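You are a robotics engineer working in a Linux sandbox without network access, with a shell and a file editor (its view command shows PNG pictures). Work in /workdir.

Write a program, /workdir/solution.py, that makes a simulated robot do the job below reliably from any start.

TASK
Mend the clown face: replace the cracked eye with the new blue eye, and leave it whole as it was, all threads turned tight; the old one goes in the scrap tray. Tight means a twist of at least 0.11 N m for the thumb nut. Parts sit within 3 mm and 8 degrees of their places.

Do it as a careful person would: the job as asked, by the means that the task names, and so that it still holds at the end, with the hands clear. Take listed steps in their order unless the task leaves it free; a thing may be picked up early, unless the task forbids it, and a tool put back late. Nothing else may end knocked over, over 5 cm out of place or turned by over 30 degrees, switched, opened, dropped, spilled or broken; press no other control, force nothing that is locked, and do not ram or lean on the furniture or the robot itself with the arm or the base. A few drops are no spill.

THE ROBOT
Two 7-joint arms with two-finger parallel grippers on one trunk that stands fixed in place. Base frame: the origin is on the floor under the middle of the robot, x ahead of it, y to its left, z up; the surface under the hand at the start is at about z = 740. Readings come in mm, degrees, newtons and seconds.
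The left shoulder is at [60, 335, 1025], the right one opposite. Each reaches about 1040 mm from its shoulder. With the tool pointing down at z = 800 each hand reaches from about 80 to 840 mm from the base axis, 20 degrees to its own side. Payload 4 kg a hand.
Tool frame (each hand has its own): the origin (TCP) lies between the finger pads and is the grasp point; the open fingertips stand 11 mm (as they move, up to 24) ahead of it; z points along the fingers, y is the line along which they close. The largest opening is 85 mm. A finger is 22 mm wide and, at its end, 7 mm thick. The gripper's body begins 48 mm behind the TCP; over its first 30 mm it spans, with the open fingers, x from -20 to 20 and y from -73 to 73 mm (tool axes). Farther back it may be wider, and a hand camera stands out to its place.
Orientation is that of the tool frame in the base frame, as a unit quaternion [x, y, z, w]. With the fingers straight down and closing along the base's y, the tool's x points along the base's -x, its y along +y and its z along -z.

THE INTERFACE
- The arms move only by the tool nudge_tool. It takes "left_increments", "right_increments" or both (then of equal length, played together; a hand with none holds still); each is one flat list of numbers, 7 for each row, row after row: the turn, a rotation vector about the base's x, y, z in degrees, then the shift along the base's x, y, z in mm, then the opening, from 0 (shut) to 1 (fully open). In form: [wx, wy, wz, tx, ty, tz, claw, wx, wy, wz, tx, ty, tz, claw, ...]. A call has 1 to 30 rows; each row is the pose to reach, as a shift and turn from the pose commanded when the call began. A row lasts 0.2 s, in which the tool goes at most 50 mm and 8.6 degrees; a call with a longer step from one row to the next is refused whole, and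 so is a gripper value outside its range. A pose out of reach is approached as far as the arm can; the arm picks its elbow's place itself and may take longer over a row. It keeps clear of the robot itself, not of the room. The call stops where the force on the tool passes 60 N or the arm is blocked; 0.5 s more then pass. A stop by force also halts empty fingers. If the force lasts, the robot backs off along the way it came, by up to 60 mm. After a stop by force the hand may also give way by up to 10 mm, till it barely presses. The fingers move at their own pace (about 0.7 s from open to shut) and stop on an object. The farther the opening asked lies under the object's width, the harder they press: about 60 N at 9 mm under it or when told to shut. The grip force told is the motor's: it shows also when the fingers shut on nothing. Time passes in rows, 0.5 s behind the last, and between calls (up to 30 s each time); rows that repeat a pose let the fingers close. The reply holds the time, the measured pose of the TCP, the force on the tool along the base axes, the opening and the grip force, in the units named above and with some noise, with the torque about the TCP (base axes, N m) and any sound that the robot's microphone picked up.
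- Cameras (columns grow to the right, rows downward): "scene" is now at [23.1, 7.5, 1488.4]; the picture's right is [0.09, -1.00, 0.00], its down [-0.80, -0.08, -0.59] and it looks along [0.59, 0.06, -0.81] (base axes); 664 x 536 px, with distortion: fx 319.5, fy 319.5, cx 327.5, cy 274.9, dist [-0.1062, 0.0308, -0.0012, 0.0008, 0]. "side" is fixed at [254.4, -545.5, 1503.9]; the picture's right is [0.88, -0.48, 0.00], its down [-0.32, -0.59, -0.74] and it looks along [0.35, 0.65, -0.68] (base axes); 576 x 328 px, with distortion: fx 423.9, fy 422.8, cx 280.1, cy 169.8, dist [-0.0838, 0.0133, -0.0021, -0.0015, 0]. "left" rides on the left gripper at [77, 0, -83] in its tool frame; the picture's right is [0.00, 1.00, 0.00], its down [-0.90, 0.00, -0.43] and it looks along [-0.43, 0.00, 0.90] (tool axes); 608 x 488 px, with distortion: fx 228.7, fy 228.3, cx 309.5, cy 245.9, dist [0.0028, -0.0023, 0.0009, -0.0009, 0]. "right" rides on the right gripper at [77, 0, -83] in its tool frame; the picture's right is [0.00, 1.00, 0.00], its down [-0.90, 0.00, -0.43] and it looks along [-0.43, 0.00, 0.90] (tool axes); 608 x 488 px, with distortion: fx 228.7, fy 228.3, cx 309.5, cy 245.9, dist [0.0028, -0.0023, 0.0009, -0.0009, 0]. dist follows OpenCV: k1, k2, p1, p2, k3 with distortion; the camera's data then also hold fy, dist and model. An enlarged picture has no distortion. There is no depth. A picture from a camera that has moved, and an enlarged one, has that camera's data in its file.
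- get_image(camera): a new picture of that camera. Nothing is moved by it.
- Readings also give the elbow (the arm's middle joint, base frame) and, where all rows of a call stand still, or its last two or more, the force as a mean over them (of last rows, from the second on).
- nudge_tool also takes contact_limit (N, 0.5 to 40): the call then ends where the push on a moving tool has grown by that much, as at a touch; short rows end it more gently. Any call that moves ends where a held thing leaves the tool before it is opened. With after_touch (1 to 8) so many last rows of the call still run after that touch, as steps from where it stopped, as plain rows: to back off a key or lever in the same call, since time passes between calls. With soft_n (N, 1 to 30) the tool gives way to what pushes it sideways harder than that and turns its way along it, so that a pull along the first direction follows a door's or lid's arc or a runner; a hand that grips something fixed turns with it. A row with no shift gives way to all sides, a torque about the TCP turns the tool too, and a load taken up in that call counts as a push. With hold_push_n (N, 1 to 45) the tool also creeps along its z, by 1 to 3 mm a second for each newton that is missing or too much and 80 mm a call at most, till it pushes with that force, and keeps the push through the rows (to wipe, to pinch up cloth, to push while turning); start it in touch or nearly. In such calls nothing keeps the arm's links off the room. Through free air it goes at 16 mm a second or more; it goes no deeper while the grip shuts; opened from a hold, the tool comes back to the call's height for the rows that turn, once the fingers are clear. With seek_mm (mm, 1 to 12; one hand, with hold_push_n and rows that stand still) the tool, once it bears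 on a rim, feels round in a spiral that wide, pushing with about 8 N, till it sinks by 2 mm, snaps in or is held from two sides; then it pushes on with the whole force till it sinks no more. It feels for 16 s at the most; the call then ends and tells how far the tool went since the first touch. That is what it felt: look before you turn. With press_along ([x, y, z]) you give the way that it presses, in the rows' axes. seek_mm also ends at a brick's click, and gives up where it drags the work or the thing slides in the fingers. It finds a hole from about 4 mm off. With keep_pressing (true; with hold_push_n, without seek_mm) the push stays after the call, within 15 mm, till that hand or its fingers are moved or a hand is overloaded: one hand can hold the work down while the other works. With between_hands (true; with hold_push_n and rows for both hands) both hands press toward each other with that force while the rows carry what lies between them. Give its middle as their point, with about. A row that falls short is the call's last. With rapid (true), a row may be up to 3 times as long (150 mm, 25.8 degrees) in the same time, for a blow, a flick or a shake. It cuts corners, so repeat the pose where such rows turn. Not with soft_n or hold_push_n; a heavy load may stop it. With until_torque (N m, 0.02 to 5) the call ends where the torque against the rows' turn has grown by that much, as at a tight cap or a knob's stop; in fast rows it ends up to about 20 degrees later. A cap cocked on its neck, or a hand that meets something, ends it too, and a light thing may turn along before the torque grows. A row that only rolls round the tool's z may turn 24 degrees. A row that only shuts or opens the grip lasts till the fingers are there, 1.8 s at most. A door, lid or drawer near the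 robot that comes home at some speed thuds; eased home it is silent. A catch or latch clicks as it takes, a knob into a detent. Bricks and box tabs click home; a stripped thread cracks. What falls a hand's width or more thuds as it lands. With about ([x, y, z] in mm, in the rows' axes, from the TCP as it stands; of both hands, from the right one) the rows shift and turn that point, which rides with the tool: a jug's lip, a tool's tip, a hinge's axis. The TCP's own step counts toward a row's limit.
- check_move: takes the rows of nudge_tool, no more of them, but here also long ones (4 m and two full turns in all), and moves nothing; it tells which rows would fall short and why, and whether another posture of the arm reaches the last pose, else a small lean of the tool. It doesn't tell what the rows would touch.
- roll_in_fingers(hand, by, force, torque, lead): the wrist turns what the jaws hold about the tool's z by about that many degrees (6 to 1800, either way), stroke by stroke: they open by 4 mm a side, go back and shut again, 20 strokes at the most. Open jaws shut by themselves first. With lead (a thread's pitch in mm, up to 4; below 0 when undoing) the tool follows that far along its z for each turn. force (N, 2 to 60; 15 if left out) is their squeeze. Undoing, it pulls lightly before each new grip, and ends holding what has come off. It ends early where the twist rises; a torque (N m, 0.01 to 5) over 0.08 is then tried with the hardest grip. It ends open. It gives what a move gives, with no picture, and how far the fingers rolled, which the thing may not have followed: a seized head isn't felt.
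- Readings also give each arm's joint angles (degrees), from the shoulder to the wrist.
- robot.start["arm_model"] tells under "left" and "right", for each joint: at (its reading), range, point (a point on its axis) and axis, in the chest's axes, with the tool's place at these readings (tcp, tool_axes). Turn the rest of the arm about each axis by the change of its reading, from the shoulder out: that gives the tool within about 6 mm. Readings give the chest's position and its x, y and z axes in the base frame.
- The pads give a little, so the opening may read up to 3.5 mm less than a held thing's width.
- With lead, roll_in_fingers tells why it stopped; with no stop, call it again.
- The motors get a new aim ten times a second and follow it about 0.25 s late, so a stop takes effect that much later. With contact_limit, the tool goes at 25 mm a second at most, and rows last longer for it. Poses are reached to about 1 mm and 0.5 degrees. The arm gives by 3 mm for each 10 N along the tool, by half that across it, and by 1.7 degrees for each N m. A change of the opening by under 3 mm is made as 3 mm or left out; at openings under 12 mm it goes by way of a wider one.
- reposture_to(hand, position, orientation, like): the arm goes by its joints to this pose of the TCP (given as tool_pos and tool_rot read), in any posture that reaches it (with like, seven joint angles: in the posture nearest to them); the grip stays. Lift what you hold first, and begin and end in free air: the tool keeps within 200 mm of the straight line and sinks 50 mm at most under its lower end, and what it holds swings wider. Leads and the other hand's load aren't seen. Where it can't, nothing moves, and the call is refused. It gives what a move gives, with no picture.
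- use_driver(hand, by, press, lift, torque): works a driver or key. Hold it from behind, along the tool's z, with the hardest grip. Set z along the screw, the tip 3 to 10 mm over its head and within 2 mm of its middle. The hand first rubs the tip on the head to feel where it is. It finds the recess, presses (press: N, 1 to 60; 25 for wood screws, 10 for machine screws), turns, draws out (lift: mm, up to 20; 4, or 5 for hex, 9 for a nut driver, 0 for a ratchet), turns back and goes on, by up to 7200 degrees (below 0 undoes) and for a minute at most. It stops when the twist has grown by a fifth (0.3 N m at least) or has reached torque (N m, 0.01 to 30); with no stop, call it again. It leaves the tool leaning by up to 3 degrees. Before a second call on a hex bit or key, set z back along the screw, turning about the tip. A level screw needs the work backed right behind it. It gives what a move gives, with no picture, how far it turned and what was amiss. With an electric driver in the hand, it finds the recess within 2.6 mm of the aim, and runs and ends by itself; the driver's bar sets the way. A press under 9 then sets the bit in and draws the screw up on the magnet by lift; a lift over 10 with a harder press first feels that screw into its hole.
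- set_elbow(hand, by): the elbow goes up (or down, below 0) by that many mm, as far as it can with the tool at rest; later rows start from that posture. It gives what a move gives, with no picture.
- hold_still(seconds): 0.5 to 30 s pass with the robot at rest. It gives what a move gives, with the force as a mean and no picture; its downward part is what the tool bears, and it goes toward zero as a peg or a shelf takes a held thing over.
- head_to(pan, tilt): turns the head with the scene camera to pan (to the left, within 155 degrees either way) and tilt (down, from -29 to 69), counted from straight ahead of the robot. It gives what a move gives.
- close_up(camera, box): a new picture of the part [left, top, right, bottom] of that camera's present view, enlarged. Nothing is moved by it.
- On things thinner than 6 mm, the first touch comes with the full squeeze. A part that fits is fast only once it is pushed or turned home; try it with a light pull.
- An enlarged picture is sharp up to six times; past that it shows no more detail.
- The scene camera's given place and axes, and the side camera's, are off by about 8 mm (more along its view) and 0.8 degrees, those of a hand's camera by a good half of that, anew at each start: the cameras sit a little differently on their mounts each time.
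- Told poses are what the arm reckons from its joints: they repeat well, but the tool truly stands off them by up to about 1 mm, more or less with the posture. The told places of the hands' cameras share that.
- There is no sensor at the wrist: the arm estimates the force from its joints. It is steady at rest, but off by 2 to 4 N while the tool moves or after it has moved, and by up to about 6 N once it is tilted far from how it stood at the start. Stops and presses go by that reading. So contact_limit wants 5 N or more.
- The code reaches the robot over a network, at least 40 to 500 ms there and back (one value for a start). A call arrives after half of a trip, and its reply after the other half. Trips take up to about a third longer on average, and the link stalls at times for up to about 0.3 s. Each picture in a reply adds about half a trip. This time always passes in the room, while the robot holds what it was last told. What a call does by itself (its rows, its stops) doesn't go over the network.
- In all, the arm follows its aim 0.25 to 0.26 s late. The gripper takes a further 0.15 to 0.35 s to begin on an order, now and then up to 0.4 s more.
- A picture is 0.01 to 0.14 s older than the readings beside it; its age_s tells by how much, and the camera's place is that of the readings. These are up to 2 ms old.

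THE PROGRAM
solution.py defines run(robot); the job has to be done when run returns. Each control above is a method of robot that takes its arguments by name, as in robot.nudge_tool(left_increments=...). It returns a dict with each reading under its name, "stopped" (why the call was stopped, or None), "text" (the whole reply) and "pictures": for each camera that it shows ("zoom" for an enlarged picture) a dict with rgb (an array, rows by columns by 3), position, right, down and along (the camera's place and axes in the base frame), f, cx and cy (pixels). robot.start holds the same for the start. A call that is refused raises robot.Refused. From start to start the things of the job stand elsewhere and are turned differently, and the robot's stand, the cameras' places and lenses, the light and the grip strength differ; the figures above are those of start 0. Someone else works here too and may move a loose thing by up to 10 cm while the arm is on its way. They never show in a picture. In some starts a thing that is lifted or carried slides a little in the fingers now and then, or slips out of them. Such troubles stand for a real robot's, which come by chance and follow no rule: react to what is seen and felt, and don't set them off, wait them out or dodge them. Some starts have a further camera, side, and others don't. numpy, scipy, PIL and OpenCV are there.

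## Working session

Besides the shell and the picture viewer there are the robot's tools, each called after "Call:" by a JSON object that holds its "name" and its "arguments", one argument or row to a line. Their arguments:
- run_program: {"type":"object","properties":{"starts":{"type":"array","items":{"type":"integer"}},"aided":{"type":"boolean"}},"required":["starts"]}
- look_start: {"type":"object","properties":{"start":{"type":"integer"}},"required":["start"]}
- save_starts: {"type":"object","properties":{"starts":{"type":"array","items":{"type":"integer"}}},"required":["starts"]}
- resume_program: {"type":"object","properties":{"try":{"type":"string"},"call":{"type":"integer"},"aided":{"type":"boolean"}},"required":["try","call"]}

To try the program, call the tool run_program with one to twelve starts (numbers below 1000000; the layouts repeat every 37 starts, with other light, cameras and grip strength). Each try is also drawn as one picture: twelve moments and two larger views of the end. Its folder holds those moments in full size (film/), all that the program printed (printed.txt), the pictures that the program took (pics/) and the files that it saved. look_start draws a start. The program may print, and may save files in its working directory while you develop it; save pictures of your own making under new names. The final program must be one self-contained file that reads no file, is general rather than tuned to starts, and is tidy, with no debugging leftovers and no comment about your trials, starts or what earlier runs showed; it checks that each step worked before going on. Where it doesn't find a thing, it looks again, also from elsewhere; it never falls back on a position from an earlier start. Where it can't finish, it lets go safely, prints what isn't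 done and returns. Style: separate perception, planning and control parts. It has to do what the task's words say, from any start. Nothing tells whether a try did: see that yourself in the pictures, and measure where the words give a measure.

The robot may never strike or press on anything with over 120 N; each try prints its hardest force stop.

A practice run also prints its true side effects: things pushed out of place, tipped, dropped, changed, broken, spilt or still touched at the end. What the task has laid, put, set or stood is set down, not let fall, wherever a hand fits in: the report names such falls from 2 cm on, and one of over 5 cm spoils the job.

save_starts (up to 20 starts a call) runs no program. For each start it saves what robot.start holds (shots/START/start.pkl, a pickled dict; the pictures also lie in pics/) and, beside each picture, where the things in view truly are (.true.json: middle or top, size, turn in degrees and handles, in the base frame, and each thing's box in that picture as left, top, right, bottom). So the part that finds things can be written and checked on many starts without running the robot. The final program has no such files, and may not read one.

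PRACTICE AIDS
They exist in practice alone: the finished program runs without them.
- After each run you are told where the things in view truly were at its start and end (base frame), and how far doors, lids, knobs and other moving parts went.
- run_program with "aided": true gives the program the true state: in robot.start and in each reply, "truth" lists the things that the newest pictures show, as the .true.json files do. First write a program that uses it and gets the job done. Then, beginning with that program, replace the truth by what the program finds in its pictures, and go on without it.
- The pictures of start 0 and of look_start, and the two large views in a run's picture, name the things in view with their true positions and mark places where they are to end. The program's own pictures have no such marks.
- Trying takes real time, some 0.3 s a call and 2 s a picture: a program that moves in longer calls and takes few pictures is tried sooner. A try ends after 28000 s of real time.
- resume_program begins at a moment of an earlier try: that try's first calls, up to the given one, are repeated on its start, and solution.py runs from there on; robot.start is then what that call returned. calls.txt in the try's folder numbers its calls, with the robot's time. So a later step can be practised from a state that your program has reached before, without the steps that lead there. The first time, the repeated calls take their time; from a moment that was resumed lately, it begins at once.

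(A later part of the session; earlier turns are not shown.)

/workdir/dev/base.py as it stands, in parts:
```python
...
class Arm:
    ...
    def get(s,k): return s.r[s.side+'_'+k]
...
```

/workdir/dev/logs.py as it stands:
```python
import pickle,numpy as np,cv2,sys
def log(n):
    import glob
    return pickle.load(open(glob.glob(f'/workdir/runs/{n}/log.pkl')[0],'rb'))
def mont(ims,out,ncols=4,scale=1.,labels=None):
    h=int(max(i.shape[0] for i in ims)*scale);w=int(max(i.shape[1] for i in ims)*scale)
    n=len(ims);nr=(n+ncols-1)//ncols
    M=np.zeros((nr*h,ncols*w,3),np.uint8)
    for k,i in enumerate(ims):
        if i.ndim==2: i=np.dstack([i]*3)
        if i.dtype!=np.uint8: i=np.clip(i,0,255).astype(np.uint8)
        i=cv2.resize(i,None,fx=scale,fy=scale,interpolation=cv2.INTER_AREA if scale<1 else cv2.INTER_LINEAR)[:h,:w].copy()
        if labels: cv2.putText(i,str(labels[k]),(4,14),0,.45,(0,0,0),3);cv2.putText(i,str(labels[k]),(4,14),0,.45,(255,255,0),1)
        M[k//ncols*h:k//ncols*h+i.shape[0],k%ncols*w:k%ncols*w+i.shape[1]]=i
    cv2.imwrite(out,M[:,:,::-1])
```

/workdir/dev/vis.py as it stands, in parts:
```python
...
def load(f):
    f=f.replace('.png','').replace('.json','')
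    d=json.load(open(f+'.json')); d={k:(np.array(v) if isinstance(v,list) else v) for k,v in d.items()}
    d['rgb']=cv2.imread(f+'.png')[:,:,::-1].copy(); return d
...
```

```bash
cd /workdir
for s in 4 13; do echo "=== $s"; grep -v "^\[8" runs/017_start$s/out.txt | grep -v "press\|twist\|dict\|joints" | cut -c1-190 | tail -n +3; done
```

```text
=== 4
[32] heard p=[596.2  34.1 890. ] err=[ 0.7 -0.9  0.7] e=[ 0.1 -0.1 -0. ] F=[-0.1, -0.6, -2.5] Tz=0.11 o=18.7 g=35.1
     > heard: pop
[32] pulled p=[596.2  34.1 890. ] err=[ 0.7 -0.9  0.7] e=[ 0.1 -0.1 -0. ] F=[-0.1, -0.6, -2.5] Tz=0.11 o=18.7 g=35.1
     > heard: pop
[32] lifted face plate: rel [-8.7 -0.2 34. ] yaw -90.0 tilt 0 o 18.7 g 35.1
[36] carried face plate: rel [-8.8 -0.6 33.2] yaw -90.0 tilt 0 o 18.7 g 35.0
[57]  p=[580.8  38.  828.5] err=[ 0.7 -0.1  0.5] e=[  0.3  -0.2 -38.2] F=[-1.6, -1.5, -3.4] Tz=-0.08 o=24.1 g=0.0
[149]  p=[580.4  37.6 832.8] err=[ 0.3 -0.5  0.2] e=[  0.1  -0.1 -38. ] F=[-0.3, -1.8, -2.0] Tz=0.17 o=23.5 g=0.0
[153] gripped thumb nut: rel [-0.3 -0.9 21.2] yaw -103.0 tilt 0 o 18.4 g 34.8
[154] lifted thumb nut: rel [-0.7 -0.7 22.9] yaw -112.0 tilt 0 o 17.7 g 34.7
[156] !! p=[516.6  10.8 850.9] err=[ 0.5 -1.4  0.9] e=[ 0.  -0.5 -0.3] F=[1.2, 0.0, -2.6] Tz=0.18 o=0.0 g=27.7
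     > stopped in row 3 (left hand): the held thing left the tool; the commanded pose is now the measured one
[156] carried thumb nut: rel [-67.7  24.9 -34.4] yaw -111.0 tilt 0 o 0.0 g 27.8
[168] gripped eye clamp: rel [-17.2  -0.7  20.1] yaw -89.0 tilt 0 o 18.0 g 34.6
[171] lifted eye clamp: rel [-17.5  -0.9  20.9] yaw -89.0 tilt 0 o 18.0 g 35.0
[172] !! p=[574.2  35.3 836.3] err=[ -0.7   2.9 -19.2] e=[0.5 0.2 0.2] F=[-6.0, 1.5, 3.5] Tz=0.12 o=17.7 g=35.3
     > stops so far: 1, the hardest at 60 N
     > stopped in row 2 (left hand): the force on the tool passed its limit at 60 N (the readings are from after the stop); the commanded pose is now the measured one
[173] !! p=[577.3  35.4 824.9] err=[3.1 0.1 0. ] e=[ 0.7 -1.7  0.4] F=[-2.6, 1.8, -0.4] Tz=0.09 o=17.3 g=35.2
     > stops so far: 2, the hardest at 67 N
     > stopped in row 2 (left hand): the force on the tool passed its limit at 67 N (the readings are from after the stop); the commanded pose is now the measured one
[173] carried eye clamp: rel [-23.9  -0.9  27.6] yaw -91.0 tilt 0 o 17.3 g 35.2
[184] gripped cracked eye: rel [ 0.4  1.3 22.8] yaw -88.0 tilt 0 o 19.7 g 35.1
[185] lifted cracked eye: rel [ 0.8 -0.7 25.7] yaw -87.0 tilt 13 o 21.1 g 35.6
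[187] !! p=[574.8 -44.1 867.5] err=[ 0.9 -0.6  0.4] e=[-0.   0.3 32.3] F=[-1.4, -1.5, -1.3] Tz=0.04 o=0.0 g=27.5
     > stops so far: 2, the hardest at 67 N
     > stopped in row 4 (left hand): the held thing left the tool; the commanded pose is now the measured one
tray moved [0. 0.]
[190] carried cracked eye: rel [-77.  123.4 -16.5] yaw -102.0 tilt 14 o 0.0 g 28.6
[206] gripped blue eye: rel [ 0.1 -0.8 22.6] yaw 152.0 tilt 0 o 20.1 g 34.4
[207] lifted blue eye: rel [-0.8 -0.4 22.6] yaw 152.0 tilt 0 o 20.1 g 34.5
[210] over blue eye: rel [ 0.1  0.5 20.7] yaw -156.0 tilt 18 o 19.7 g 34.4
  first try [ 7.5  6.5 28.6]
[221] seek p=[628.3  28.5 852.2] err=[0. 0. 0.] e=[-0.3 -0.2 60.1] F=[-0.1, -0.4, 5.0] Tz=0.05 o=19.7 g=35.0
     > the left tool went since the first touch: [6.0, 4.4, -2.4]
     > stops so far: 2, the hardest at 67 N
  after seek [16.2 10.4 24.6]
[222] in blue eye: rel [-1.2  1.1 18.6] yaw -162.0 tilt 42 o 19.7 g 34.8
[232] gripped eye clamp: rel [-13.1  -1.3  39.2] yaw -109.0 tilt 8 o 0.0 g 25.3
[233] !! p=[585.7  27.8 859.5] err=[ 1.7 -1.2  0. ] e=[-0.5 -0.3  0.2] F=[0.8, -0.7, -2.3] Tz=0.07 o=0.0 g=25.3
     > stops so far: 2, the hardest at 67 N
     > stopped in row 1 (left hand): the held thing left the tool; the commanded pose is now the measured one
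[233] lifted eye clamp: rel [-15.    2.6  55.6] yaw -109.0 tilt 8 o 0.0 g 25.3
[235] over eye clamp: rel [-16.1  -5.4  55.8] yaw -109.0 tilt 8 o 0.0 g 24.9
  first try [-0.4  0.1 25.7]
[255] seek p=[581.3  35.4 843. ] err=[0. 0. 0.] e=[-0.3 -0.1  0.1] F=[-2.2, -2.9, 3.2] Tz=0.06 o=0.0 g=25.2
     > the left tool went since the first touch: [-3.4, 0.3, 0.0]
     > stops so far: 2, the hardest at 67 N
  after seek [-3.8  2.3 25.8]
[256] in eye clamp: rel [-19.6  -7.1  39.4] yaw -109.0 tilt 8 o 0.0 g 24.8
[264] gripped thumb nut: rel [ 0.1 -0.6 20.4] yaw -134.0 tilt 0 o 18.7 g 34.4
[265] lifted thumb nut: rel [-2.2 -0.7 27.1] yaw -134.0 tilt 0 o 18.7 g 35.0
[266] over thumb nut: rel [-2.3 -0.7 27.1] yaw -134.0 tilt 0 o 18.7 g 34.8
  first try [-2.1  0.7  6.3]
[280] seek p=[581.8  35.7 839.8] err=[0. 0. 0.] e=[-0.2 -0.2 -0.3] F=[-1.1, 0.4, -0.9] Tz=0.0 o=18.7 g=34.8
     > the left tool went since the first touch: [-0.2, 0.0, -0.3]
     > stops so far: 2, the hardest at 67 N
     > stopped in row 2 (left hand): it sank and bears again, or is held from two sides; the commanded pose is now the measured one
  after seek [-2.2  0.7  6. ]
[281] in thumb nut: rel [-2.1 -0.6 26.8] yaw -134.0 tilt 0 o 18.7 g 34.6
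[428] gripped face plate: rel [-9.  -0.1 33.6] yaw -90.0 tilt 0 o 18.7 g 34.6
[430] lifted face plate: rel [-9.2  0.  33.4] yaw -90.0 tilt 0 o 18.7 g 34.8
[432] over face plate: rel [-9.2 -0.4 33.9] yaw -90.0 tilt 0 o 18.7 g 34.6
  first try [0.8 0.2 2. ]
[435] in face plate: rel [-8.4  0.  33.4] yaw -90.0 tilt 1 o 18.7 g 34.6
[440] heard p=[595.5  35.8 851.4] err=[ 0.   0.8 13.1] e=[-0.6 -0.8 -0.1] F=[-10.1, 3.3, 17.1] Tz=0.08 o=18.7 g=35.1
     > heard: snap
     > stops so far: 2, the hardest at 67 N
[442] grip p=[595.4  34.9 852.6] err=[-0.1 -0.1  0.3] e=[-0.3 -0.5 -0.3] F=[-1.2, -0.6, -2.1] Tz=0.02 o=34.0 g=0.1
     > stops so far: 2, the hardest at 67 N
=== 13
[36] heard p=[ 645.7 -115.2  889.8] err=[ 0.2 -0.2  0.5] e=[ 0.  -0.2  0. ] F=[0.5, -1.0, 0.5] Tz=-0.07 o=18.9 g=37.1
     > heard: pop
[36] pulled p=[ 645.7 -115.2  889.8] err=[ 0.2 -0.2  0.5] e=[ 0.  -0.2  0. ] F=[0.5, -1.0, 0.5] Tz=-0.07 o=18.9 g=37.1
     > heard: pop
[36] lifted face plate: rel [-10.2   1.2  33.8] yaw -90.0 tilt 1 o 18.9 g 37.1
[41] carried face plate: rel [-10.2   0.8  34.1] yaw -90.0 tilt 1 o 18.9 g 37.0
[67]  p=[ 629.9 -112.3  827.9] err=[-0.2 -0.4 -0.1] e=[  0.1   0.1 -38.2] F=[-0.2, 0.7, 0.5] Tz=-0.01 o=23.7 g=0.1
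[170]  p=[ 630.6 -111.9  833.1] err=[0.5 0.  0.5] e=[ -0.    0.1 -37.9] F=[0.7, -1.1, -0.1] Tz=0.0 o=24.0 g=0.1
[174] gripped thumb nut: rel [ 0.3  1.5 20.6] yaw -6.0 tilt 0 o 18.9 g 36.5
[176] lifted thumb nut: rel [ 0.3  0.4 20.5] yaw -6.0 tilt 0 o 18.9 g 36.8
[179] carried thumb nut: rel [ 0.8  0.6 20.4] yaw -6.0 tilt 0 o 18.9 g 37.0
[193] gripped eye clamp: rel [-15.9   1.1  19.6] yaw -91.0 tilt 0 o 18.0 g 37.2
[195] !! p=[ 636.  -115.4  855.9] err=[ 0.  -0.4  0. ] e=[0. 0. 0.] F=[0.5, -0.5, 0.1] Tz=-0.17 o=0.0 g=30.0
     > stopped in row 8 (right hand): the held thing left the tool; the commanded pose is now the measured one
[195] lifted eye clamp: rel [-16.    1.4  57.9] yaw -91.0 tilt 0 o 0.0 g 30.0
[201] carried eye clamp: rel [-251.4  181.3  -21.2] yaw -91.0 tilt 0 o 0.0 g 29.5
[215] gripped cracked eye: rel [ 1.1  0.3 22.7] yaw -89.0 tilt 0 o 19.5 g 37.2
[217] !! p=[ 664.5 -132.9  869.6] err=[0.5 0.1 0. ] e=[ -0.1  -0.1 -59.9] F=[1.2, -1.8, -0.4] Tz=-0.2 o=0.0 g=29.3
     > stopped in row 5 (right hand): the held thing left the tool; the commanded pose is now the measured one
[217] lifted cracked eye: rel [ 0.2 -0.4 65.6] yaw -107.0 tilt 0 o 0.0 g 29.3
tray moved [0. 0.]
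[223] carried cracked eye: rel [-197.2  -57.5   -8.7] yaw -107.0 tilt 0 o 0.0 g 29.4
[240] gripped blue eye: rel [ 0.7  0.9 23.2] yaw -150.0 tilt 0 o 19.5 g 36.8
[242] lifted blue eye: rel [-0.   1.3 21.3] yaw -150.0 tilt 0 o 19.5 g 36.6
[245] over blue eye: rel [ 0.7 -0.  22.1] yaw 150.0 tilt 0 o 19.5 g 36.1
  first try [ 3.4  0.9 24.3]
[266] seek p=[ 669.8 -131.   851.4] err=[0. 0. 0.] e=[  0.8  -0.2 -60.3] F=[0.8, -0.2, 5.0] Tz=-0.06 o=19.5 g=36.0
     > the right tool went since the first touch: [2.4, 1.1, 0.0]
  after seek [ 6.2  1.  24.4]
[267] in blue eye: rel [ 1.   0.1 12.4] yaw 152.0 tilt 1 o 19.5 g 37.4
[279] gripped eye clamp: rel [-15.4   1.2  19.7] yaw -90.0 tilt 0 o 18.0 g 37.1
[281] lifted eye clamp: rel [-15.6   0.8  19.9] yaw -90.0 tilt 0 o 18.0 g 36.4
[283] over eye clamp: rel [-15.3   1.   20.6] yaw -90.0 tilt 0 o 18.0 g 36.8
  first try [ 0.5 -1.6  0.2]
[289] in eye clamp: rel [-15.4   1.3  19.8] yaw -90.0 tilt 0 o 18.0 g 36.4
[299] gripped thumb nut: rel [ 0.3  0.4 18.7] yaw -11.0 tilt 0 o 18.9 g 36.8
[301] lifted thumb nut: rel [ 0.1  1.4 18.9] yaw -11.0 tilt 0 o 18.9 g 37.1
[304] over thumb nut: rel [ 0.6  1.3 19.6] yaw -11.0 tilt 0 o 18.9 g 36.9
  first try [ 0. -1. -1.]
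[307] in thumb nut: rel [ 0.1  0.7 19.8] yaw -11.0 tilt 0 o 18.3 g 36.8
[448] gripped face plate: rel [-9.4 -0.1 33.4] yaw -92.0 tilt 0 o 18.9 g 36.7
[450] lifted face plate: rel [-9.3  0.1 33.3] yaw -92.0 tilt 0 o 18.9 g 36.4
[453] over face plate: rel [-9.8  1.3 33.7] yaw -92.0 tilt 0 o 18.9 g 36.7
  first try [ 0.  -0.8  1.2]
[457] in face plate: rel [-9.4  0.5 33.5] yaw -92.0 tilt 0 o 18.9 g 37.0
[464] heard p=[ 645.1 -115.7  851.3] err=[-0.4 -0.7 16.8] e=[ 0.6 -0.8  0.1] F=[-7.0, -3.4, 24.2] Tz=0.06 o=18.9 g=36.9
     > heard: snap
[467] grip p=[ 645.3 -116.6  851.2] err=[-0.2 -1.6 -0.3] e=[ 0.7 -0.3  0.1] F=[0.9, -1.4, 0.4] Tz=0.04 o=33.9 g=0.0
```

```bash
cd /workdir; for s in 3 6 7 9 12 16; do echo "=== $s"; grep  "rel\|!!\|stopped\|MOVED\|moved\|seek\|Trace\|heard:" runs/017_start$s/out.txt | awk '{print}' | sed 's/the commanded pose is now the measured one//; s/stopped in row//; s/ yaw / y/; s/ tilt / t/; s/face plate/P/; s/thumb nut/N/; s/eye clamp/C/; s/cracked eye/CE/; s/blue eye/E/; s/: rel//; s/  */ /g' | cut -c1-75 | tr '\n' '|' ; echo; done
```

```text
=== 3
right hand would fall short: row 2 (row 2: joint 4 at its end (1 is at the |[35] gripped P [-9.8 -0.3 33.3] y-90.0 t0 o 18.8 g 34.2| > heard: pop| > heard: pop|[38] lifted P [-9.5 -0.6 33.6] y-90.0 t0 o 18.8 g 33.7|[42] carried P [-8.6 -0.7 33.6] y-90.0 t0 o 18.8 g 34.1|[177] gripped N [ 0. -0.6 21.1] y0.0 t0 o 18.8 g 33.7|[179] lifted N [-0.2 -0.3 21.1] y0.0 t0 o 18.8 g 33.8|[183] carried N [ 0.1 -0.3 21.1] y0.0 t0 o 18.8 g 33.8|[199] gripped C [-15.7 -0.9 19.8] y-91.0 t0 o 17.9 g 34.1|[203] lifted C [-15.2 -1.6 20.4] y-91.0 t0 o 17.9 g 34.7|[207] carried C [-15.4 -0.6 19.8] y-91.0 t0 o 17.9 g 33.7|[222] gripped CE [-0.7 -0.3 23.1] y-90.0 t0 o 19.6 g 33.3|[224] lifted CE [-0.7 -0.1 22.8] y-90.0 t0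 o 19.6 g 34.0|tray moved [0. 0.]|[229] carried CE [-1.2 -0.1 23.2] y-30.0 t0 o 19.6 g 34.0|[246] gripped E [ 0.2 -0.3 23.2] y-92.0 t0 o 19.9 g 34.6|[248] lifted E [-0. -0.2 22.9] y-92.0 t0 o 19.9 g 33.9|[252] over E [ 0.6 0.2 22.8] y-159.0 t0 o 19.6 g 33.6|[255] in E [-0.5 0.4 22.6] y-159.0 t0 o 19.6 g 33.7|[267] gripped C [-15.9 -0.2 19.3] y-90.0 t0 o 17.9 g 33.5|[269] lifted C [-16.9 -0. 19.6] y-90.0 t0 o 17.9 g 33.5|[273] over C [-16. -0.9 19.8] y-90.0 t0 o 17.9 g 33.6|[278] in C [-15.7 -0.3 19.2] y-90.0 t0 o 17.9 g 33.9|[289] gripped N [ 0. -0.5 19.2] y0.0 t0 o 18.8 g 33.8|[290] lifted N [-0.3 0.3 19.7] y0.0 t0 o 18.8 g 33.8|[293] over N [ 0.5 -0.1 19.5] y0.0 t0 o 18.8 g 33.9|[297] in N [-0.2 -0.3 20.5] y0.0 t0 o 18.8 g 33.9|[442] gripped P [-9.7 -0.3 34.2] y-90.0 t0 o 18.8 g 33.6|[443] lifted P [-9.9 -0.1 34.6] y-90.0 t0 o 18.8 g 33.6|[447] over P [-9. -0.4 33.9] y-86.0 t3 o 18.8 g 33.8|[450] in P [-10.6 -0.7 33. ] y-86.0 t1 o 18.8 g 34.0| > heard: snap| > heard: pop|
=== 6
left hand would fall short: row 2 (row 2: joint 4 at its end (1 is at the s|[32] gripped P [-9.9 -0. 33.5] y-90.0 t0 o 18.8 g 55.8| > heard: pop| > heard: pop|[35] lifted P [-10.5 -0.1 32.1] y-90.0 t2 o 18.8 g 55.6|[38] carried P [-10.5 0.5 32.8] y-90.0 t2 o 18.8 g 55.9|[164] gripped N [ 0.3 -0.3 21.2] y2.0 t0 o 18.8 g 55.8|[166] lifted N [ 0.1 -0.5 20.5] y2.0 t0 o 18.8 g 56.1|[169] carried N [ 1.1 -0. 20.4] y2.0 t0 o 18.8 g 55.5|[183] gripped C [-15.9 -0.2 19.3] y-90.0 t0 o 18.0 g 56.1|[186] lifted C [-15.8 0.2 19.9] y-90.0 t0 o 18.0 g 55.7|[189] carried C [-15.4 -0. 19.3] y-90.0 t0 o 18.0 g 55.6|[202] gripped CE [ 0.8 0.2 23.4] y-90.0 t0 o 19.6 g 55.6|[204] lifted CE [ 1.2 -0.4 23.4] y-90.0 t0 o 19.6 g 56.3|tray moved [0. 0.]|[209] carried CE [ 0.3 0.2 22.6] y-150.0 t0 o 19.6 g 56.3|[224] gripped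 E [ 0.2 -0.1 22.8] y167.0 t0 o 19.6 g 56.1|[226] lifted E [ 0.2 0.5 22.2] y167.0 t0 o 19.6 g 55.8|[229] over E [ 0.3 0.1 22.5] y-133.0 t0 o 19.6 g 55.6|[232] in E [ 0.1 -0.3 22.9] y-133.0 t0 o 19.6 g 55.8|[244] gripped C [-14.4 -56.2 19.9] y-89.0 t0 o 0.0 g 45.0|[246] lifted C [-14.6 -55.8 116.4] y-89.0 t0 o 0.0 g 44.9|[250] over C [221.6 62.8 116. ] y-89.0 t0 o 0.0 g 45.3|[271] seek p=[634.2 37.3 836.5] err=[0. 0. 0.] e=[-0.5 -0.1 -0.1] F=[-1.6, | after seek [-2.1 2.3 19. ]|[273] in C [219.4 61. 91.1] y-89.0 t0 o 0.0 g 44.6|[282] gripped N [ 0.3 -0.3 19.4] y2.0 t1 o 18.8 g 55.6|[284] lifted N [-0.3 -0.6 19.3] y2.0 t1 o 18.8 g 55.9|[287] over N [ 0.3 -0.1 19.7] y2.0 t1 o 18.8 g 55.4|[290] in N [-0.1 -0.2 20.2] y2.0 t0 o 18.8 g 55.5|[444] gripped P [-9.1 0.2 33.5] y-90.0 t0 o 18.8 g 55.6|[445] lifted P [-7.9 0.3 33.6] y-90.0 t0 o 18.8 g 55.6|[448] over P [-8.8 0.3 33.7] y-90.0 t0 o 18.8 g 55.5|[452] in P [-8.9 0.2 33.5] y-90.0 t0 o 18.8 g 56.0| > heard: snap|
=== 7
left hand would fall short: row 2 (row 2: joint 4 at its end (1 is at the s|[38] gripped P [-9.7 -0.2 33.3] y-90.0 t0 o 18.9 g 41.0| > heard: pop| > heard: pop|[41] lifted P [-9.8 0.4 33.3] y-90.0 t0 o 18.9 g 41.2|[45] carried P [-7.8 0.8 33.7] y-91.0 t3 o 18.9 g 40.9|[172] gripped N [ 0.2 -0.1 21.1] y-83.0 t0 o 18.9 g 41.1|[174] lifted N [ 0.8 -0.4 20.2] y-83.0 t0 o 18.9 g 40.6|[178] carried N [ 1. 0.7 20.1] y-83.0 t0 o 18.9 g 40.5|[193] gripped C [-16.2 0.4 19.3] y-89.0 t0 o 18.1 g 40.5|[196] lifted C [-16.4 0.5 19.2] y-89.0 t0 o 18.1 g 40.6|[200] carried C [-15.2 0.6 19. ] y-89.0 t0 o 18.1 g 40.5|[215] gripped CE [-0.2 -0.4 23.1] y-90.0 t0 o 19.7 g 40.5|[218] lifted CE [-0.7 0.3 23.3] y-90.0 t0 o 19.7 g 40.7|tray moved [0. 0.]|[224] carried CE [ 0.5 -0.2 22.8] y-149.0 t14 o 19.7 g 40.8|[243] gripped E [-0.1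 0.3 22.7] y-37.0 t0 o 19.7 g 40.5|[245] lifted E [-0.2 -0.7 23.1] y-37.0 t0 o 19.7 g 40.4|[249] over E [-0.5 0. 22.7] y23.0 t0 o 19.7 g 40.8|[253] in E [-0.5 -0.2 23.1] y23.0 t0 o 19.7 g 40.6|[266] gripped C [-16.7 0. 19.3] y-90.0 t0 o 18.1 g 40.8|[268] lifted C [-16.7 -0.4 20.2] y-90.0 t0 o 18.1 g 40.5|[272] over C [-17.4 -0.1 20. ] y-90.0 t0 o 18.1 g 40.8|[282] seek p=[634.8 35.9 817.5] err=[0. 0. 0.] e=[-0.3 -0.2 -0.6] F=[1.4, -| > 2 (left hand): it sank and bears again, or is held from two sides; | after seek [-1.2 0.8 0. ]|[284] in C [-17.1 0.5 19.6] y-91.0 t1 o 18.1 g 40.8|[296] gripped N [-0.2 0.1 19.2] y-83.0 t0 o 18.9 g 41.1|[298] lifted N [-0.6 -0. 20.4] y-83.0 t0 o 18.9 g 41.1|[301] over N [-0.2 0. 19.7] y-83.0 t0 o 18.9 g 40.6|[304] in N [-0.6 -0.1 20.4] y-83.0 t0 o 18.9 g 40.4|[462] gripped P [-10.3 0.1 33.6] y-91.0 t0 o 18.9 g 41.3|[465] lifted P [-10. 0.5 34. ] y-91.0 t0 o 18.9 g 40.6|[469] over P [-10.3 -0.4 33.6] y-91.0 t0 o 18.9 g 40.8|[473] in P [-10.6 0.6 32.9] y-91.0 t1 o 18.9 g 40.8| > heard: snap|
=== 9
right hand would fall short: row 2 (row 2: joint 4 at its end (1 is at the |[33] gripped P [-9.3 -0.1 33.7] y-90.0 t0 o 18.6 g 57.9| > heard: pop| > heard: pop|[36] lifted P [-9.8 0.3 33.2] y-90.0 t0 o 18.6 g 57.6|[38] carried P [-9. 0.1 33.7] y-90.0 t0 o 18.6 g 57.9|[167] gripped N [-0.5 0.3 19.9] y-21.0 t0 o 17.5 g 57.9|[169] lifted N [-0.3 -0.4 19.7] y-21.0 t0 o 17.5 g 57.7|[173] carried N [ 0. -0.4 19.5] y-21.0 t0 o 17.5 g 57.8|[187] gripped C [-16.2 0.8 19.6] y-89.0 t0 o 17.9 g 57.4|[191] lifted C [-15.4 0.2 20.1] y-89.0 t0 o 17.9 g 57.9|[195] carried C [-15.9 0.2 20.4] y-89.0 t0 o 17.9 g 57.8|[208] gripped CE [ 0.6 -0.4 21.6] y-92.0 t2 o 20.1 g 57.9|[210] lifted CE [ 0.4 -0.1 22.1] y-92.0 t2 o 20.1 g 57.6|tray moved [0. 0.]|[215] carried CE [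 0.9 0.2 21.8] y-32.0 t2 o 20.1 g 56.9|[230] gripped E [ 0.9 0.4 21.8] y-8.0 t0 o 19.8 g 57.6|[231] lifted E [ 0.4 0.6 21.5] y-8.0 t2 o 19.8 g 57.4|[235] over E [ 0.4 -2. 23.3] y-67.0 t0 o 19.8 g 57.9|[238] in E [ 0.7 -0.2 22.3] y-68.0 t0 o 19.8 g 58.4|[249] gripped C [-16.2 0.7 19.3] y-88.0 t0 o 17.9 g 57.8|[251] lifted C [-16.2 0.5 19.7] y-88.0 t0 o 17.9 g 57.7|[254] over C [-16. 0.6 20.6] y-88.0 t0 o 17.9 g 57.4|[259] in C [-16.1 1. 19.6] y-88.0 t0 o 17.9 g 57.8|[268] gripped N [ 0.1 0.2 19.1] y-22.0 t1 o 17.5 g 56.8|[269] lifted N [ 0.2 -0.2 20.1] y-22.0 t1 o 17.5 g 57.9|[272] over N [-0.1 0.5 20. ] y-22.0 t1 o 17.5 g 57.7|[275] in N [-0.3 -0.1 20.2] y-22.0 t0 o 17.5 g 57.3|[414] gripped P [-9.3 -0.3 33.7] y-90.0 t0 o 18.6 g 58.0|[416] lifted P [-8.9 0.4 33.8] y-90.0 t0 o 18.6 g 57.7|[420] over P [-9.4 -0.2 33.1] y-90.0 t0 o 18.6 g 57.7|[423] in P [-9.2 0.5 34.1] y-90.0 t0 o 18.6 g 57.4| > heard: snap|
=== 12
left hand would fall short: row 2 (row 2: joint 4 at its end (1 is at the s|[31] gripped P [-9.6 0.1 33.4] y-90.0 t0 o 18.8 g 41.3| > heard: pop| > heard: pop|[34] lifted P [-9.3 -0.2 33.8] y-90.0 t0 o 18.8 g 41.6|[38] carried P [-9.4 0.5 32.9] y-90.0 t0 o 18.8 g 41.7|[163] gripped N [ 0.4 -0.3 21.6] y-12.0 t0 o 18.3 g 42.0|[165] lifted N [ 0.9 -0.4 19.9] y-12.0 t0 o 18.3 g 42.2|[168] carried N [ 0.6 0.1 20.6] y-22.0 t0 o 17.7 g 41.6|[181] gripped C [-15.9 -0.3 19.8] y-91.0 t0 o 18.0 g 41.3|[183] lifted C [-15.4 -0.2 20.3] y-91.0 t0 o 18.0 g 42.1|[188] carried C [-15.4 0.4 19.8] y-91.0 t0 o 18.0 g 41.5|[201] gripped CE [ 0. 0.3 23.3] y-90.0 t0 o 19.7 g 42.2|[203] lifted CE [ 0.2 -0.4 22.6] y-90.0 t0 o 19.7 g 42.0|tray moved [0. 0.]|[208] carried CE [ 0.2 0.3 23.1] y-150.0 t0 o 19.7 g 42.1|[224] gripped E [-0.4 0.4 23.4] y-104.0 t0 o 19.7 g 41.8|[226] lifted E [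 0.5 -0.2 23.8] y-104.0 t2 o 19.7 g 41.6|[229] over E [ 0.6 0.3 23.3] y-44.0 t0 o 19.7 g 41.7|[233] in E [ 0.1 -0. 23.6] y-44.0 t0 o 19.7 g 41.9|[244] gripped C [-16.1 -0.2 19.1] y-91.0 t0 o 18.0 g 42.4|[246] !! p=[459.4 -65.1 860.3] err=[-0.6 -0.1 0. ] e=[-0. 0.1 -0.1] F=[-0.1| > 3 (left hand): the held thing left the tool; |[246] lifted C [-1.680e+01 1.000e-01 1.153e+02] y-91.0 t0 o 0.0 g 31.9|[249] over C [ 159.7 -150.3 115.3] y-91.0 t0 o 0.0 g 32.0|[270] seek p=[636.1 88.2 836.8] err=[0. 0. 0.] e=[-0.2 0.1 -0.2] F=[-4.3, -| after seek [ 1.1 4.1 19.2]|[271] in C [ 160.3 -154.4 92.6] y-91.0 t0 o 0.0 g 32.0|[281] gripped N [ 1.4 -1.4 20.4] y-22.0 t0 o 17.7 g 41.4|[282] lifted N [ 1.8 -1.5 110. ] y-22.0 t0 o 17.7 g 41.4|[285] over N [110.8 -62. 108.2] y-22.0 t0 o 17.7 g 41.9|[295] seek p=[635. 84.9 833. ] err=[0. 0. 0.] e=[-0.1 0.2 -0.3] F=[0.3, 0.9| > 2 (left hand): it sank and bears again, or is held from two sides; | after seek [ 1. -0.1 -0.8]|[297] in N [109.3 -60.2 88.7] y-22.0 t0 o 17.7 g 41.6|[449] gripped P [-8.5 0.1 33.7] y-90.0 t0 o 18.8 g 41.7|[451] lifted P [ -9.3 0.5 126.3] y-90.0 t0 o 18.8 g 41.7|[454] over P [131.6 89. 110.3] y-90.0 t0 o 18.8 g 42.1|[457] in P [131.9 89.7 87.3] y-90.0 t0 o 18.8 g 41.5| > heard: snap|
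=== 16
right hand would fall short: row 2 (row 2: joint 4 at its end (1 is at the |[34] gripped P [-9.6 -0.1 33.3] y-90.0 t0 o 18.8 g 34.9| > heard: pop| > heard: pop|[36] lifted P [-10. 0.3 32.9] y-90.0 t0 o 18.8 g 34.6|[40] carried P [-9.9 0.2 33.5] y-90.0 t0 o 18.8 g 35.3|[169] gripped N [-0.5 0.5 21.2] y-10.0 t0 o 18.8 g 35.0|[171] lifted N [-0.7 0.3 21. ] y-10.0 t0 o 18.8 g 34.6|[174] carried N [-0.8 -0.1 20.3] y-10.0 t0 o 18.8 g 34.8|[188] gripped C [-16.4 -0.1 20.1] y-90.0 t0 o 18.1 g 34.8|[190] lifted C [-16.4 -0.2 20.9] y-90.0 t0 o 18.1 g 33.9|[194] carried C [-16. 0.4 20.5] y-90.0 t0 o 18.1 g 34.9|[207] gripped CE [-0.2 0.6 21.8] y-92.0 t2 o 19.6 g 35.4|[209] lifted CE [-0.1 0.2 22.9] y-92.0 t2 o 19.6 g 35.0|tray moved [0. 0.]|[215] carried CE [-0.7 0.1 23.6] y-33.0 t1 o 19.6 g 34.7|[231] gripped E [-0.1 0.6 23.3] y80.0 t0 o 19.6 g 35.5|[232] lifted E [ 0.2 -0.1 22.6] y80.0 t0 o 19.6 g 35.1|[236] over E [ 0.4 -0.4 23.5] y20.0 t0 o 19.6 g 34.4|[239] in E [ 0.5 0.3 23.3] y20.0 t0 o 19.6 g 34.8|[253] gripped C [-16.4 1. 19.2] y-89.0 t0 o 18.1 g 34.8|[254] lifted C [-16.3 0.1 19.9] y-89.0 t0 o 18.1 g 35.0|[257] over C [-16.3 0.1 19.7] y-89.0 t0 o 18.1 g 34.8|[263] in C [-16. 0.7 19.7] y-89.0 t0 o 18.1 g 35.0|[274] gripped N [-0.4 1. 19.1] y-11.0 t1 o 18.8 g 35.1|[276] lifted N [-0.7 0.8 20. ] y-11.0 t1 o 18.8 g 34.7|[278] over N [-0.4 -0.3 19.6] y-11.0 t1 o 18.8 g 34.9|[282] in N [-0.2 0.1 20.3] y-12.0 t0 o 18.4 g 34.9|[423] gripped P [-9.8 0.2 33.2] y-90.0 t0 o 18.8 g 34.6|[425] lifted P [-9.9 0.5 33.6] y-90.0 t0 o 18.8 g 34.9|[428] over P [-9. 0.2 32.6] y-90.0 t0 o 18.8 g 34.8|[432] in P [-9.7 0. 33.3] y-90.0 t0 o 18.8 g 35.1| > heard: snap|
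```

```bash
cd /workdir; python3 -c "
import sys;sys.path.insert(0,'dev')
from logs import *
ims=[];lab=[]
def add(s,sel):
    L=log(f'017_start{s}')
    for tag,k in sel:
        e=[e for e in L if e['tag']==tag][k]; ims.append(e['pic']['rgb']);lab.append(f'{s} {tag} {e[\"t\"]:.0f}')
add(4,[('gripped thumb nut',0),('lifted thumb nut',0),('look eye clamp',0),('gripped eye clamp',0),('lifted eye clamp',0),('carried eye clamp',0),('set eye clamp',0),('look cracked eye',0),('lifted cracked eye',0),('eye',1),('socket',0),('lifted thumb nut',1)])
add(6,[('set eye clamp',0),('look eye clamp',-1),('gripped eye clamp',1)])
add(12,[('gripped eye clamp',1),('lifted eye clamp',1),('lifted thumb nut',1),('end',0)])
add(7,[('lifted cracked eye',0),('carried cracked eye',0),('set cracked eye',0)])
add(3,[('lifted face plate',1),('over face plate',0)])
mont(ims,'m0.png',6,.5,lab)
"
```

```text
(no output)
```

View /workdir/m0.png

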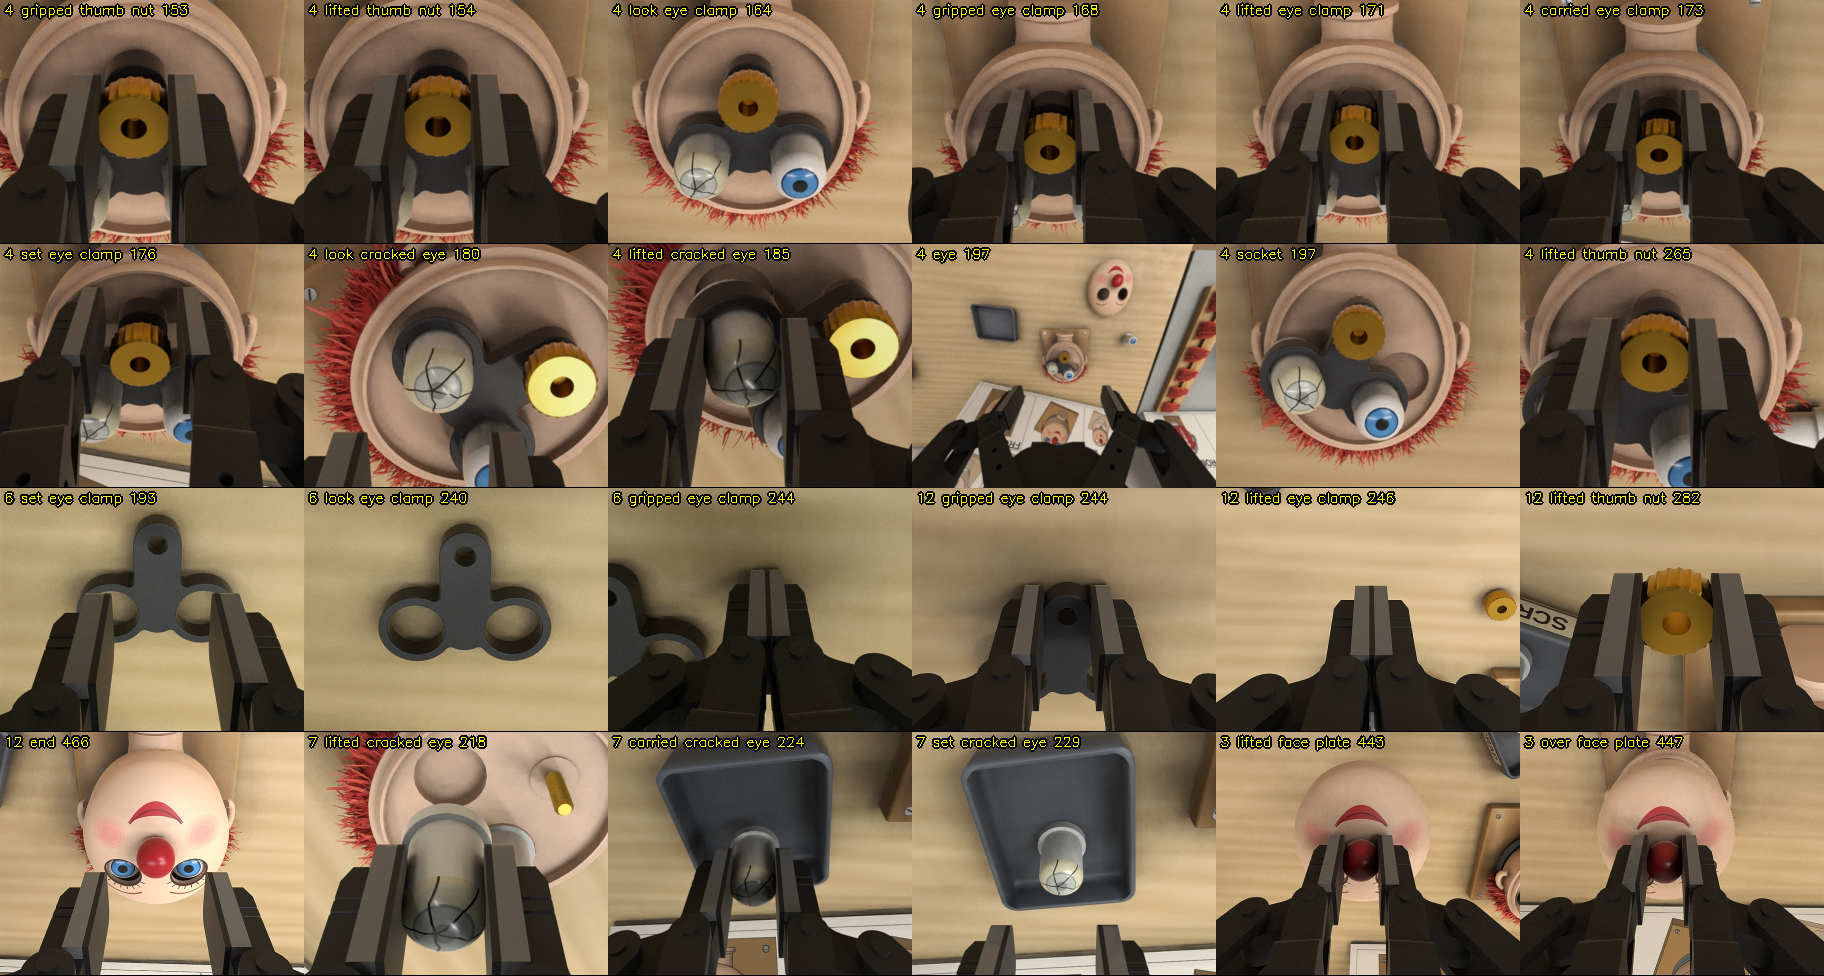

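```bash
cd /workdir; grep "^\[8" runs/017_start4/out.txt | tr '\n' ' '; echo; for s in 3 6 7 9 12 13 16; do grep "^\[8" runs/017_start$s/out.txt | tr '\n' ' '; echo; grep twist runs/017_start$s/out.txt | tr '\n' ' '; echo; done; ls runs/017_start12 runs/017_start12/film; python3 -c "
import sys;sys.path.insert(0,'dev')
from logs import *
L=log('017_start12')
for e in L[46:54]: print(e['tag'],e['t'],[(t['name'],t.get('centre')) for t in (e['truth'] or []) if t['name'] in('eye clamp','thumb nut')],None if e['truth'] is None else len(e['truth']))
"
```

```text
[803.0, 814.0] 124.0 [804.0, 815.0] 55.0 [806.0, 817.0] -39.0 [808.0, 819.0] -103.0 [807.0, 818.0] -1.0 [805.0, 816.0] 60.0 [804.0, 815.0] 120.0 [802.0, 813.0] -104.0 
[803.0, 814.0] 124.0 [804.0, 815.0] 80.0 [806.0, 817.0] 34.0 [808.0, 819.0] 0.0 [807.0, 818.0] 147.0 [806.0, 817.0] -151.0 [804.0, 815.0] -104.0 [802.0, 813.0] -9.0 
twist 0.01 0.28 -0.04 grip 34.1 -12.0 None twist 0.05 0.27 -0.03 grip 33.8 -13.0 None twist -0.18 0.08 -0.15 grip 33.6 -13.0 None 
[803.0, 814.0] 138.0 [804.0, 815.0] 93.0 [806.0, 817.0] 48.0 [808.0, 819.0] 2.0 [807.0, 818.0] 134.0 [805.0, 816.0] 179.0 [804.0, 815.0] -137.0 [802.0, 813.0] 0.0 
twist -0.06 0.14 -0.21 grip 40.5 0.0 None twist 0.11 0.46 0.06 grip 55.6 0.0 None twist -0.05 0.19 0.0 grip 56.0 0.0 None 
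[803.0, 814.0] 125.0 [804.0, 815.0] 47.0 [806.0, 817.0] 2.0 [808.0, 819.0] -83.0 [807.0, 818.0] 54.0 [805.0, 816.0] 101.0 [804.0, 815.0] 164.0 [802.0, 813.0] -96.0 
twist -0.03 0.38 0.06 grip 41.0 -102.0 None twist -0.03 0.33 0.03 grip 40.6 -102.0 None twist -0.02 0.15 -0.06 grip 40.9 -103.0 None 
[803.0, 814.0] 125.0 [804.0, 815.0] 61.0 [806.0, 817.0] 14.0 [808.0, 819.0] -27.0 [807.0, 818.0] 118.0 [806.0, 817.0] -167.0 [804.0, 815.0] -124.0 [802.0, 813.0] -35.0 
twist -0.16 0.28 -0.07 grip 51.6 -46.0 None twist 0.0 0.25 -0.15 grip 53.3 -47.0 None twist -0.06 0.49 0.09 grip 54.4 -48.0 None 
[803.0, 814.0] 122.0 [804.0, 815.0] 79.0 [806.0, 817.0] 34.0 [808.0, 819.0] -12.0 
twist 0.04 0.07 0.16 grip 30.0 -22.0 None twist 0.36 0.0 0.1 grip 29.6 -22.0 None twist 0.21 0.01 0.09 grip 29.6 -22.0 None 
[803.0, 814.0] 124.0 [804.0, 815.0] 78.0 [806.0, 817.0] 32.0 [808.0, 819.0] -6.0 [807.0, 818.0] 132.0 [806.0, 817.0] -141.0 [804.0, 815.0] -48.0 [802.0, 813.0] 29.0 
twist 0.08 0.05 -0.07 grip 26.5 -15.0 None twist 0.0 -0.12 -0.01 grip 26.5 -19.0 None twist -0.15 -0.25 -0.02 grip 29.0 -21.0 None 
[803.0, 814.0] 123.0 [804.0, 815.0] 78.0 [806.0, 817.0] 34.0 [808.0, 819.0] -10.0 [807.0, 818.0] 120.0 [805.0, 816.0] 165.0 [804.0, 815.0] -151.0 [802.0, 813.0] -27.0 
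twist 0.1 -0.08 -0.06 grip 35.0 -27.0 None twist 0.05 -0.02 -0.06 grip 35.1 -27.0 None twist 0.02 0.0 0.02 grip 34.9 -28.0 None 
runs/017_start12:
calls.txt
film
film.png
log.pkl
out.txt
pics
printed.txt
solution.py

runs/017_start12/film:
00_0s.png
01_19s.png
02_37s.png
03_73s.png
04_105s.png
05_149s.png
06_180s.png
07_213s.png
08_252s.png
09_324s.png
10_394s.png
11_466s.png
eyes 235.6 [('eye clamp', [476.0, -65.0, 744.0]), ('thumb nut', [525.0, 25.0, 745.0])] 16
look eye clamp 239.7 [('eye clamp', [476.0, -65.0, 744.0]), ('thumb nut', [525.0, 25.0, 745.0])] 9
gripped eye clamp 244.3 [('eye clamp', [476.0, -65.0, 745.0]), ('thumb nut', [525.0, 25.0, 745.0])] 9
lifted eye clamp 245.9 [] 0
over eye clamp 248.8 [] 0
in eye clamp 270.8 [] 0
clamped 273.5 [] 0
look thumb nut 276.8 [] 0
```

View /workdir/runs/017_start12/film.png

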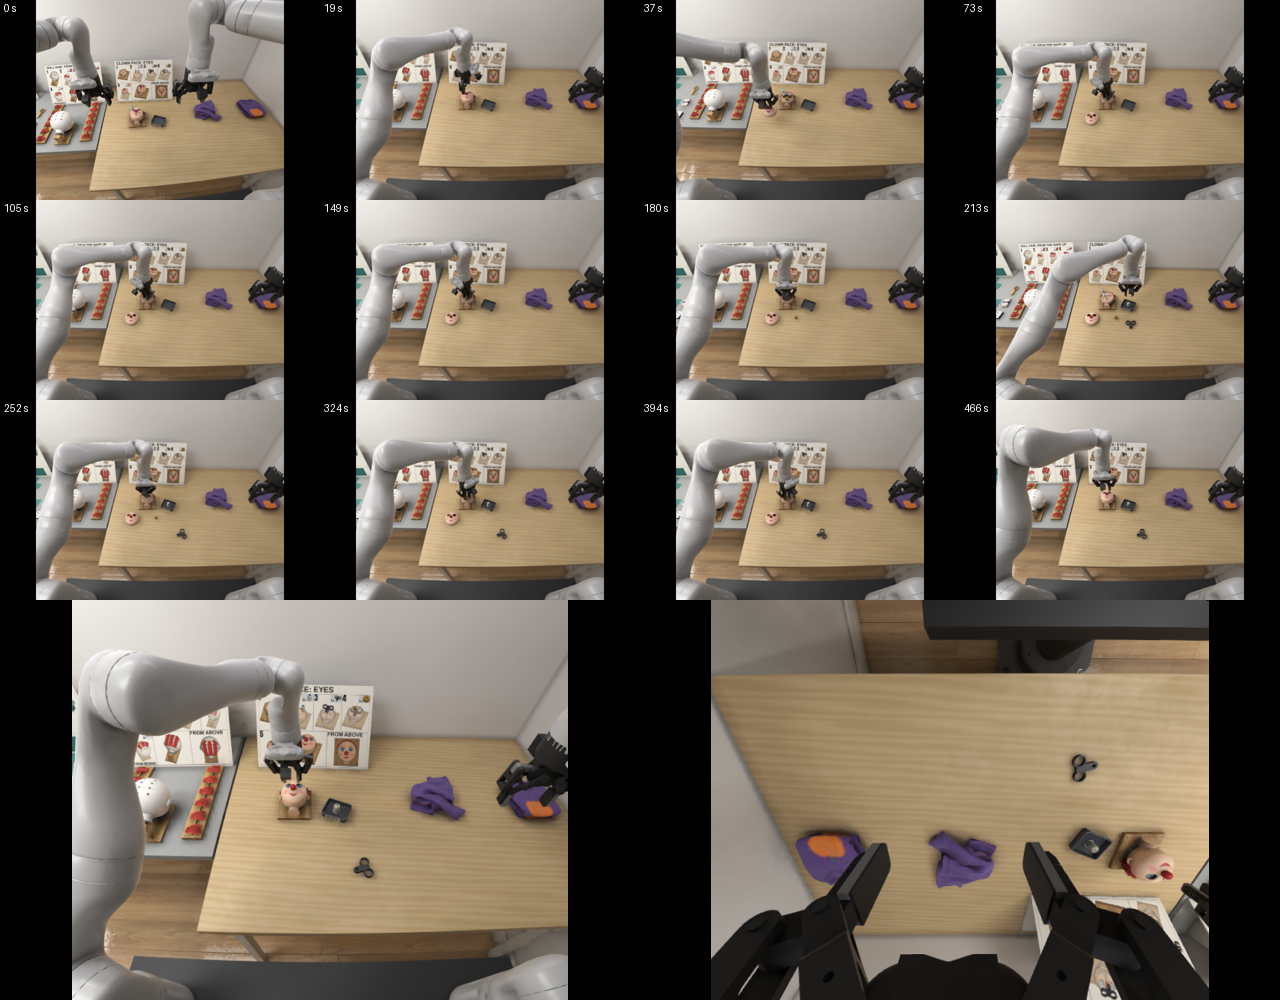

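```bash
cd /workdir
python3 -c "
import sys;sys.path.insert(0,'dev')
from logs import *
ims=[];lab=[]
for s in range(20):
    d=pickle.load(open(f'shots/{s}/start.pkl','rb'))
    for c in ('left','right'): ims.append(d['pictures'][c]['rgb']);lab.append(f'{s}{c[0]}')
mont(ims,'m0.png',8,.36,lab)
"
```

```text
(no output)
```

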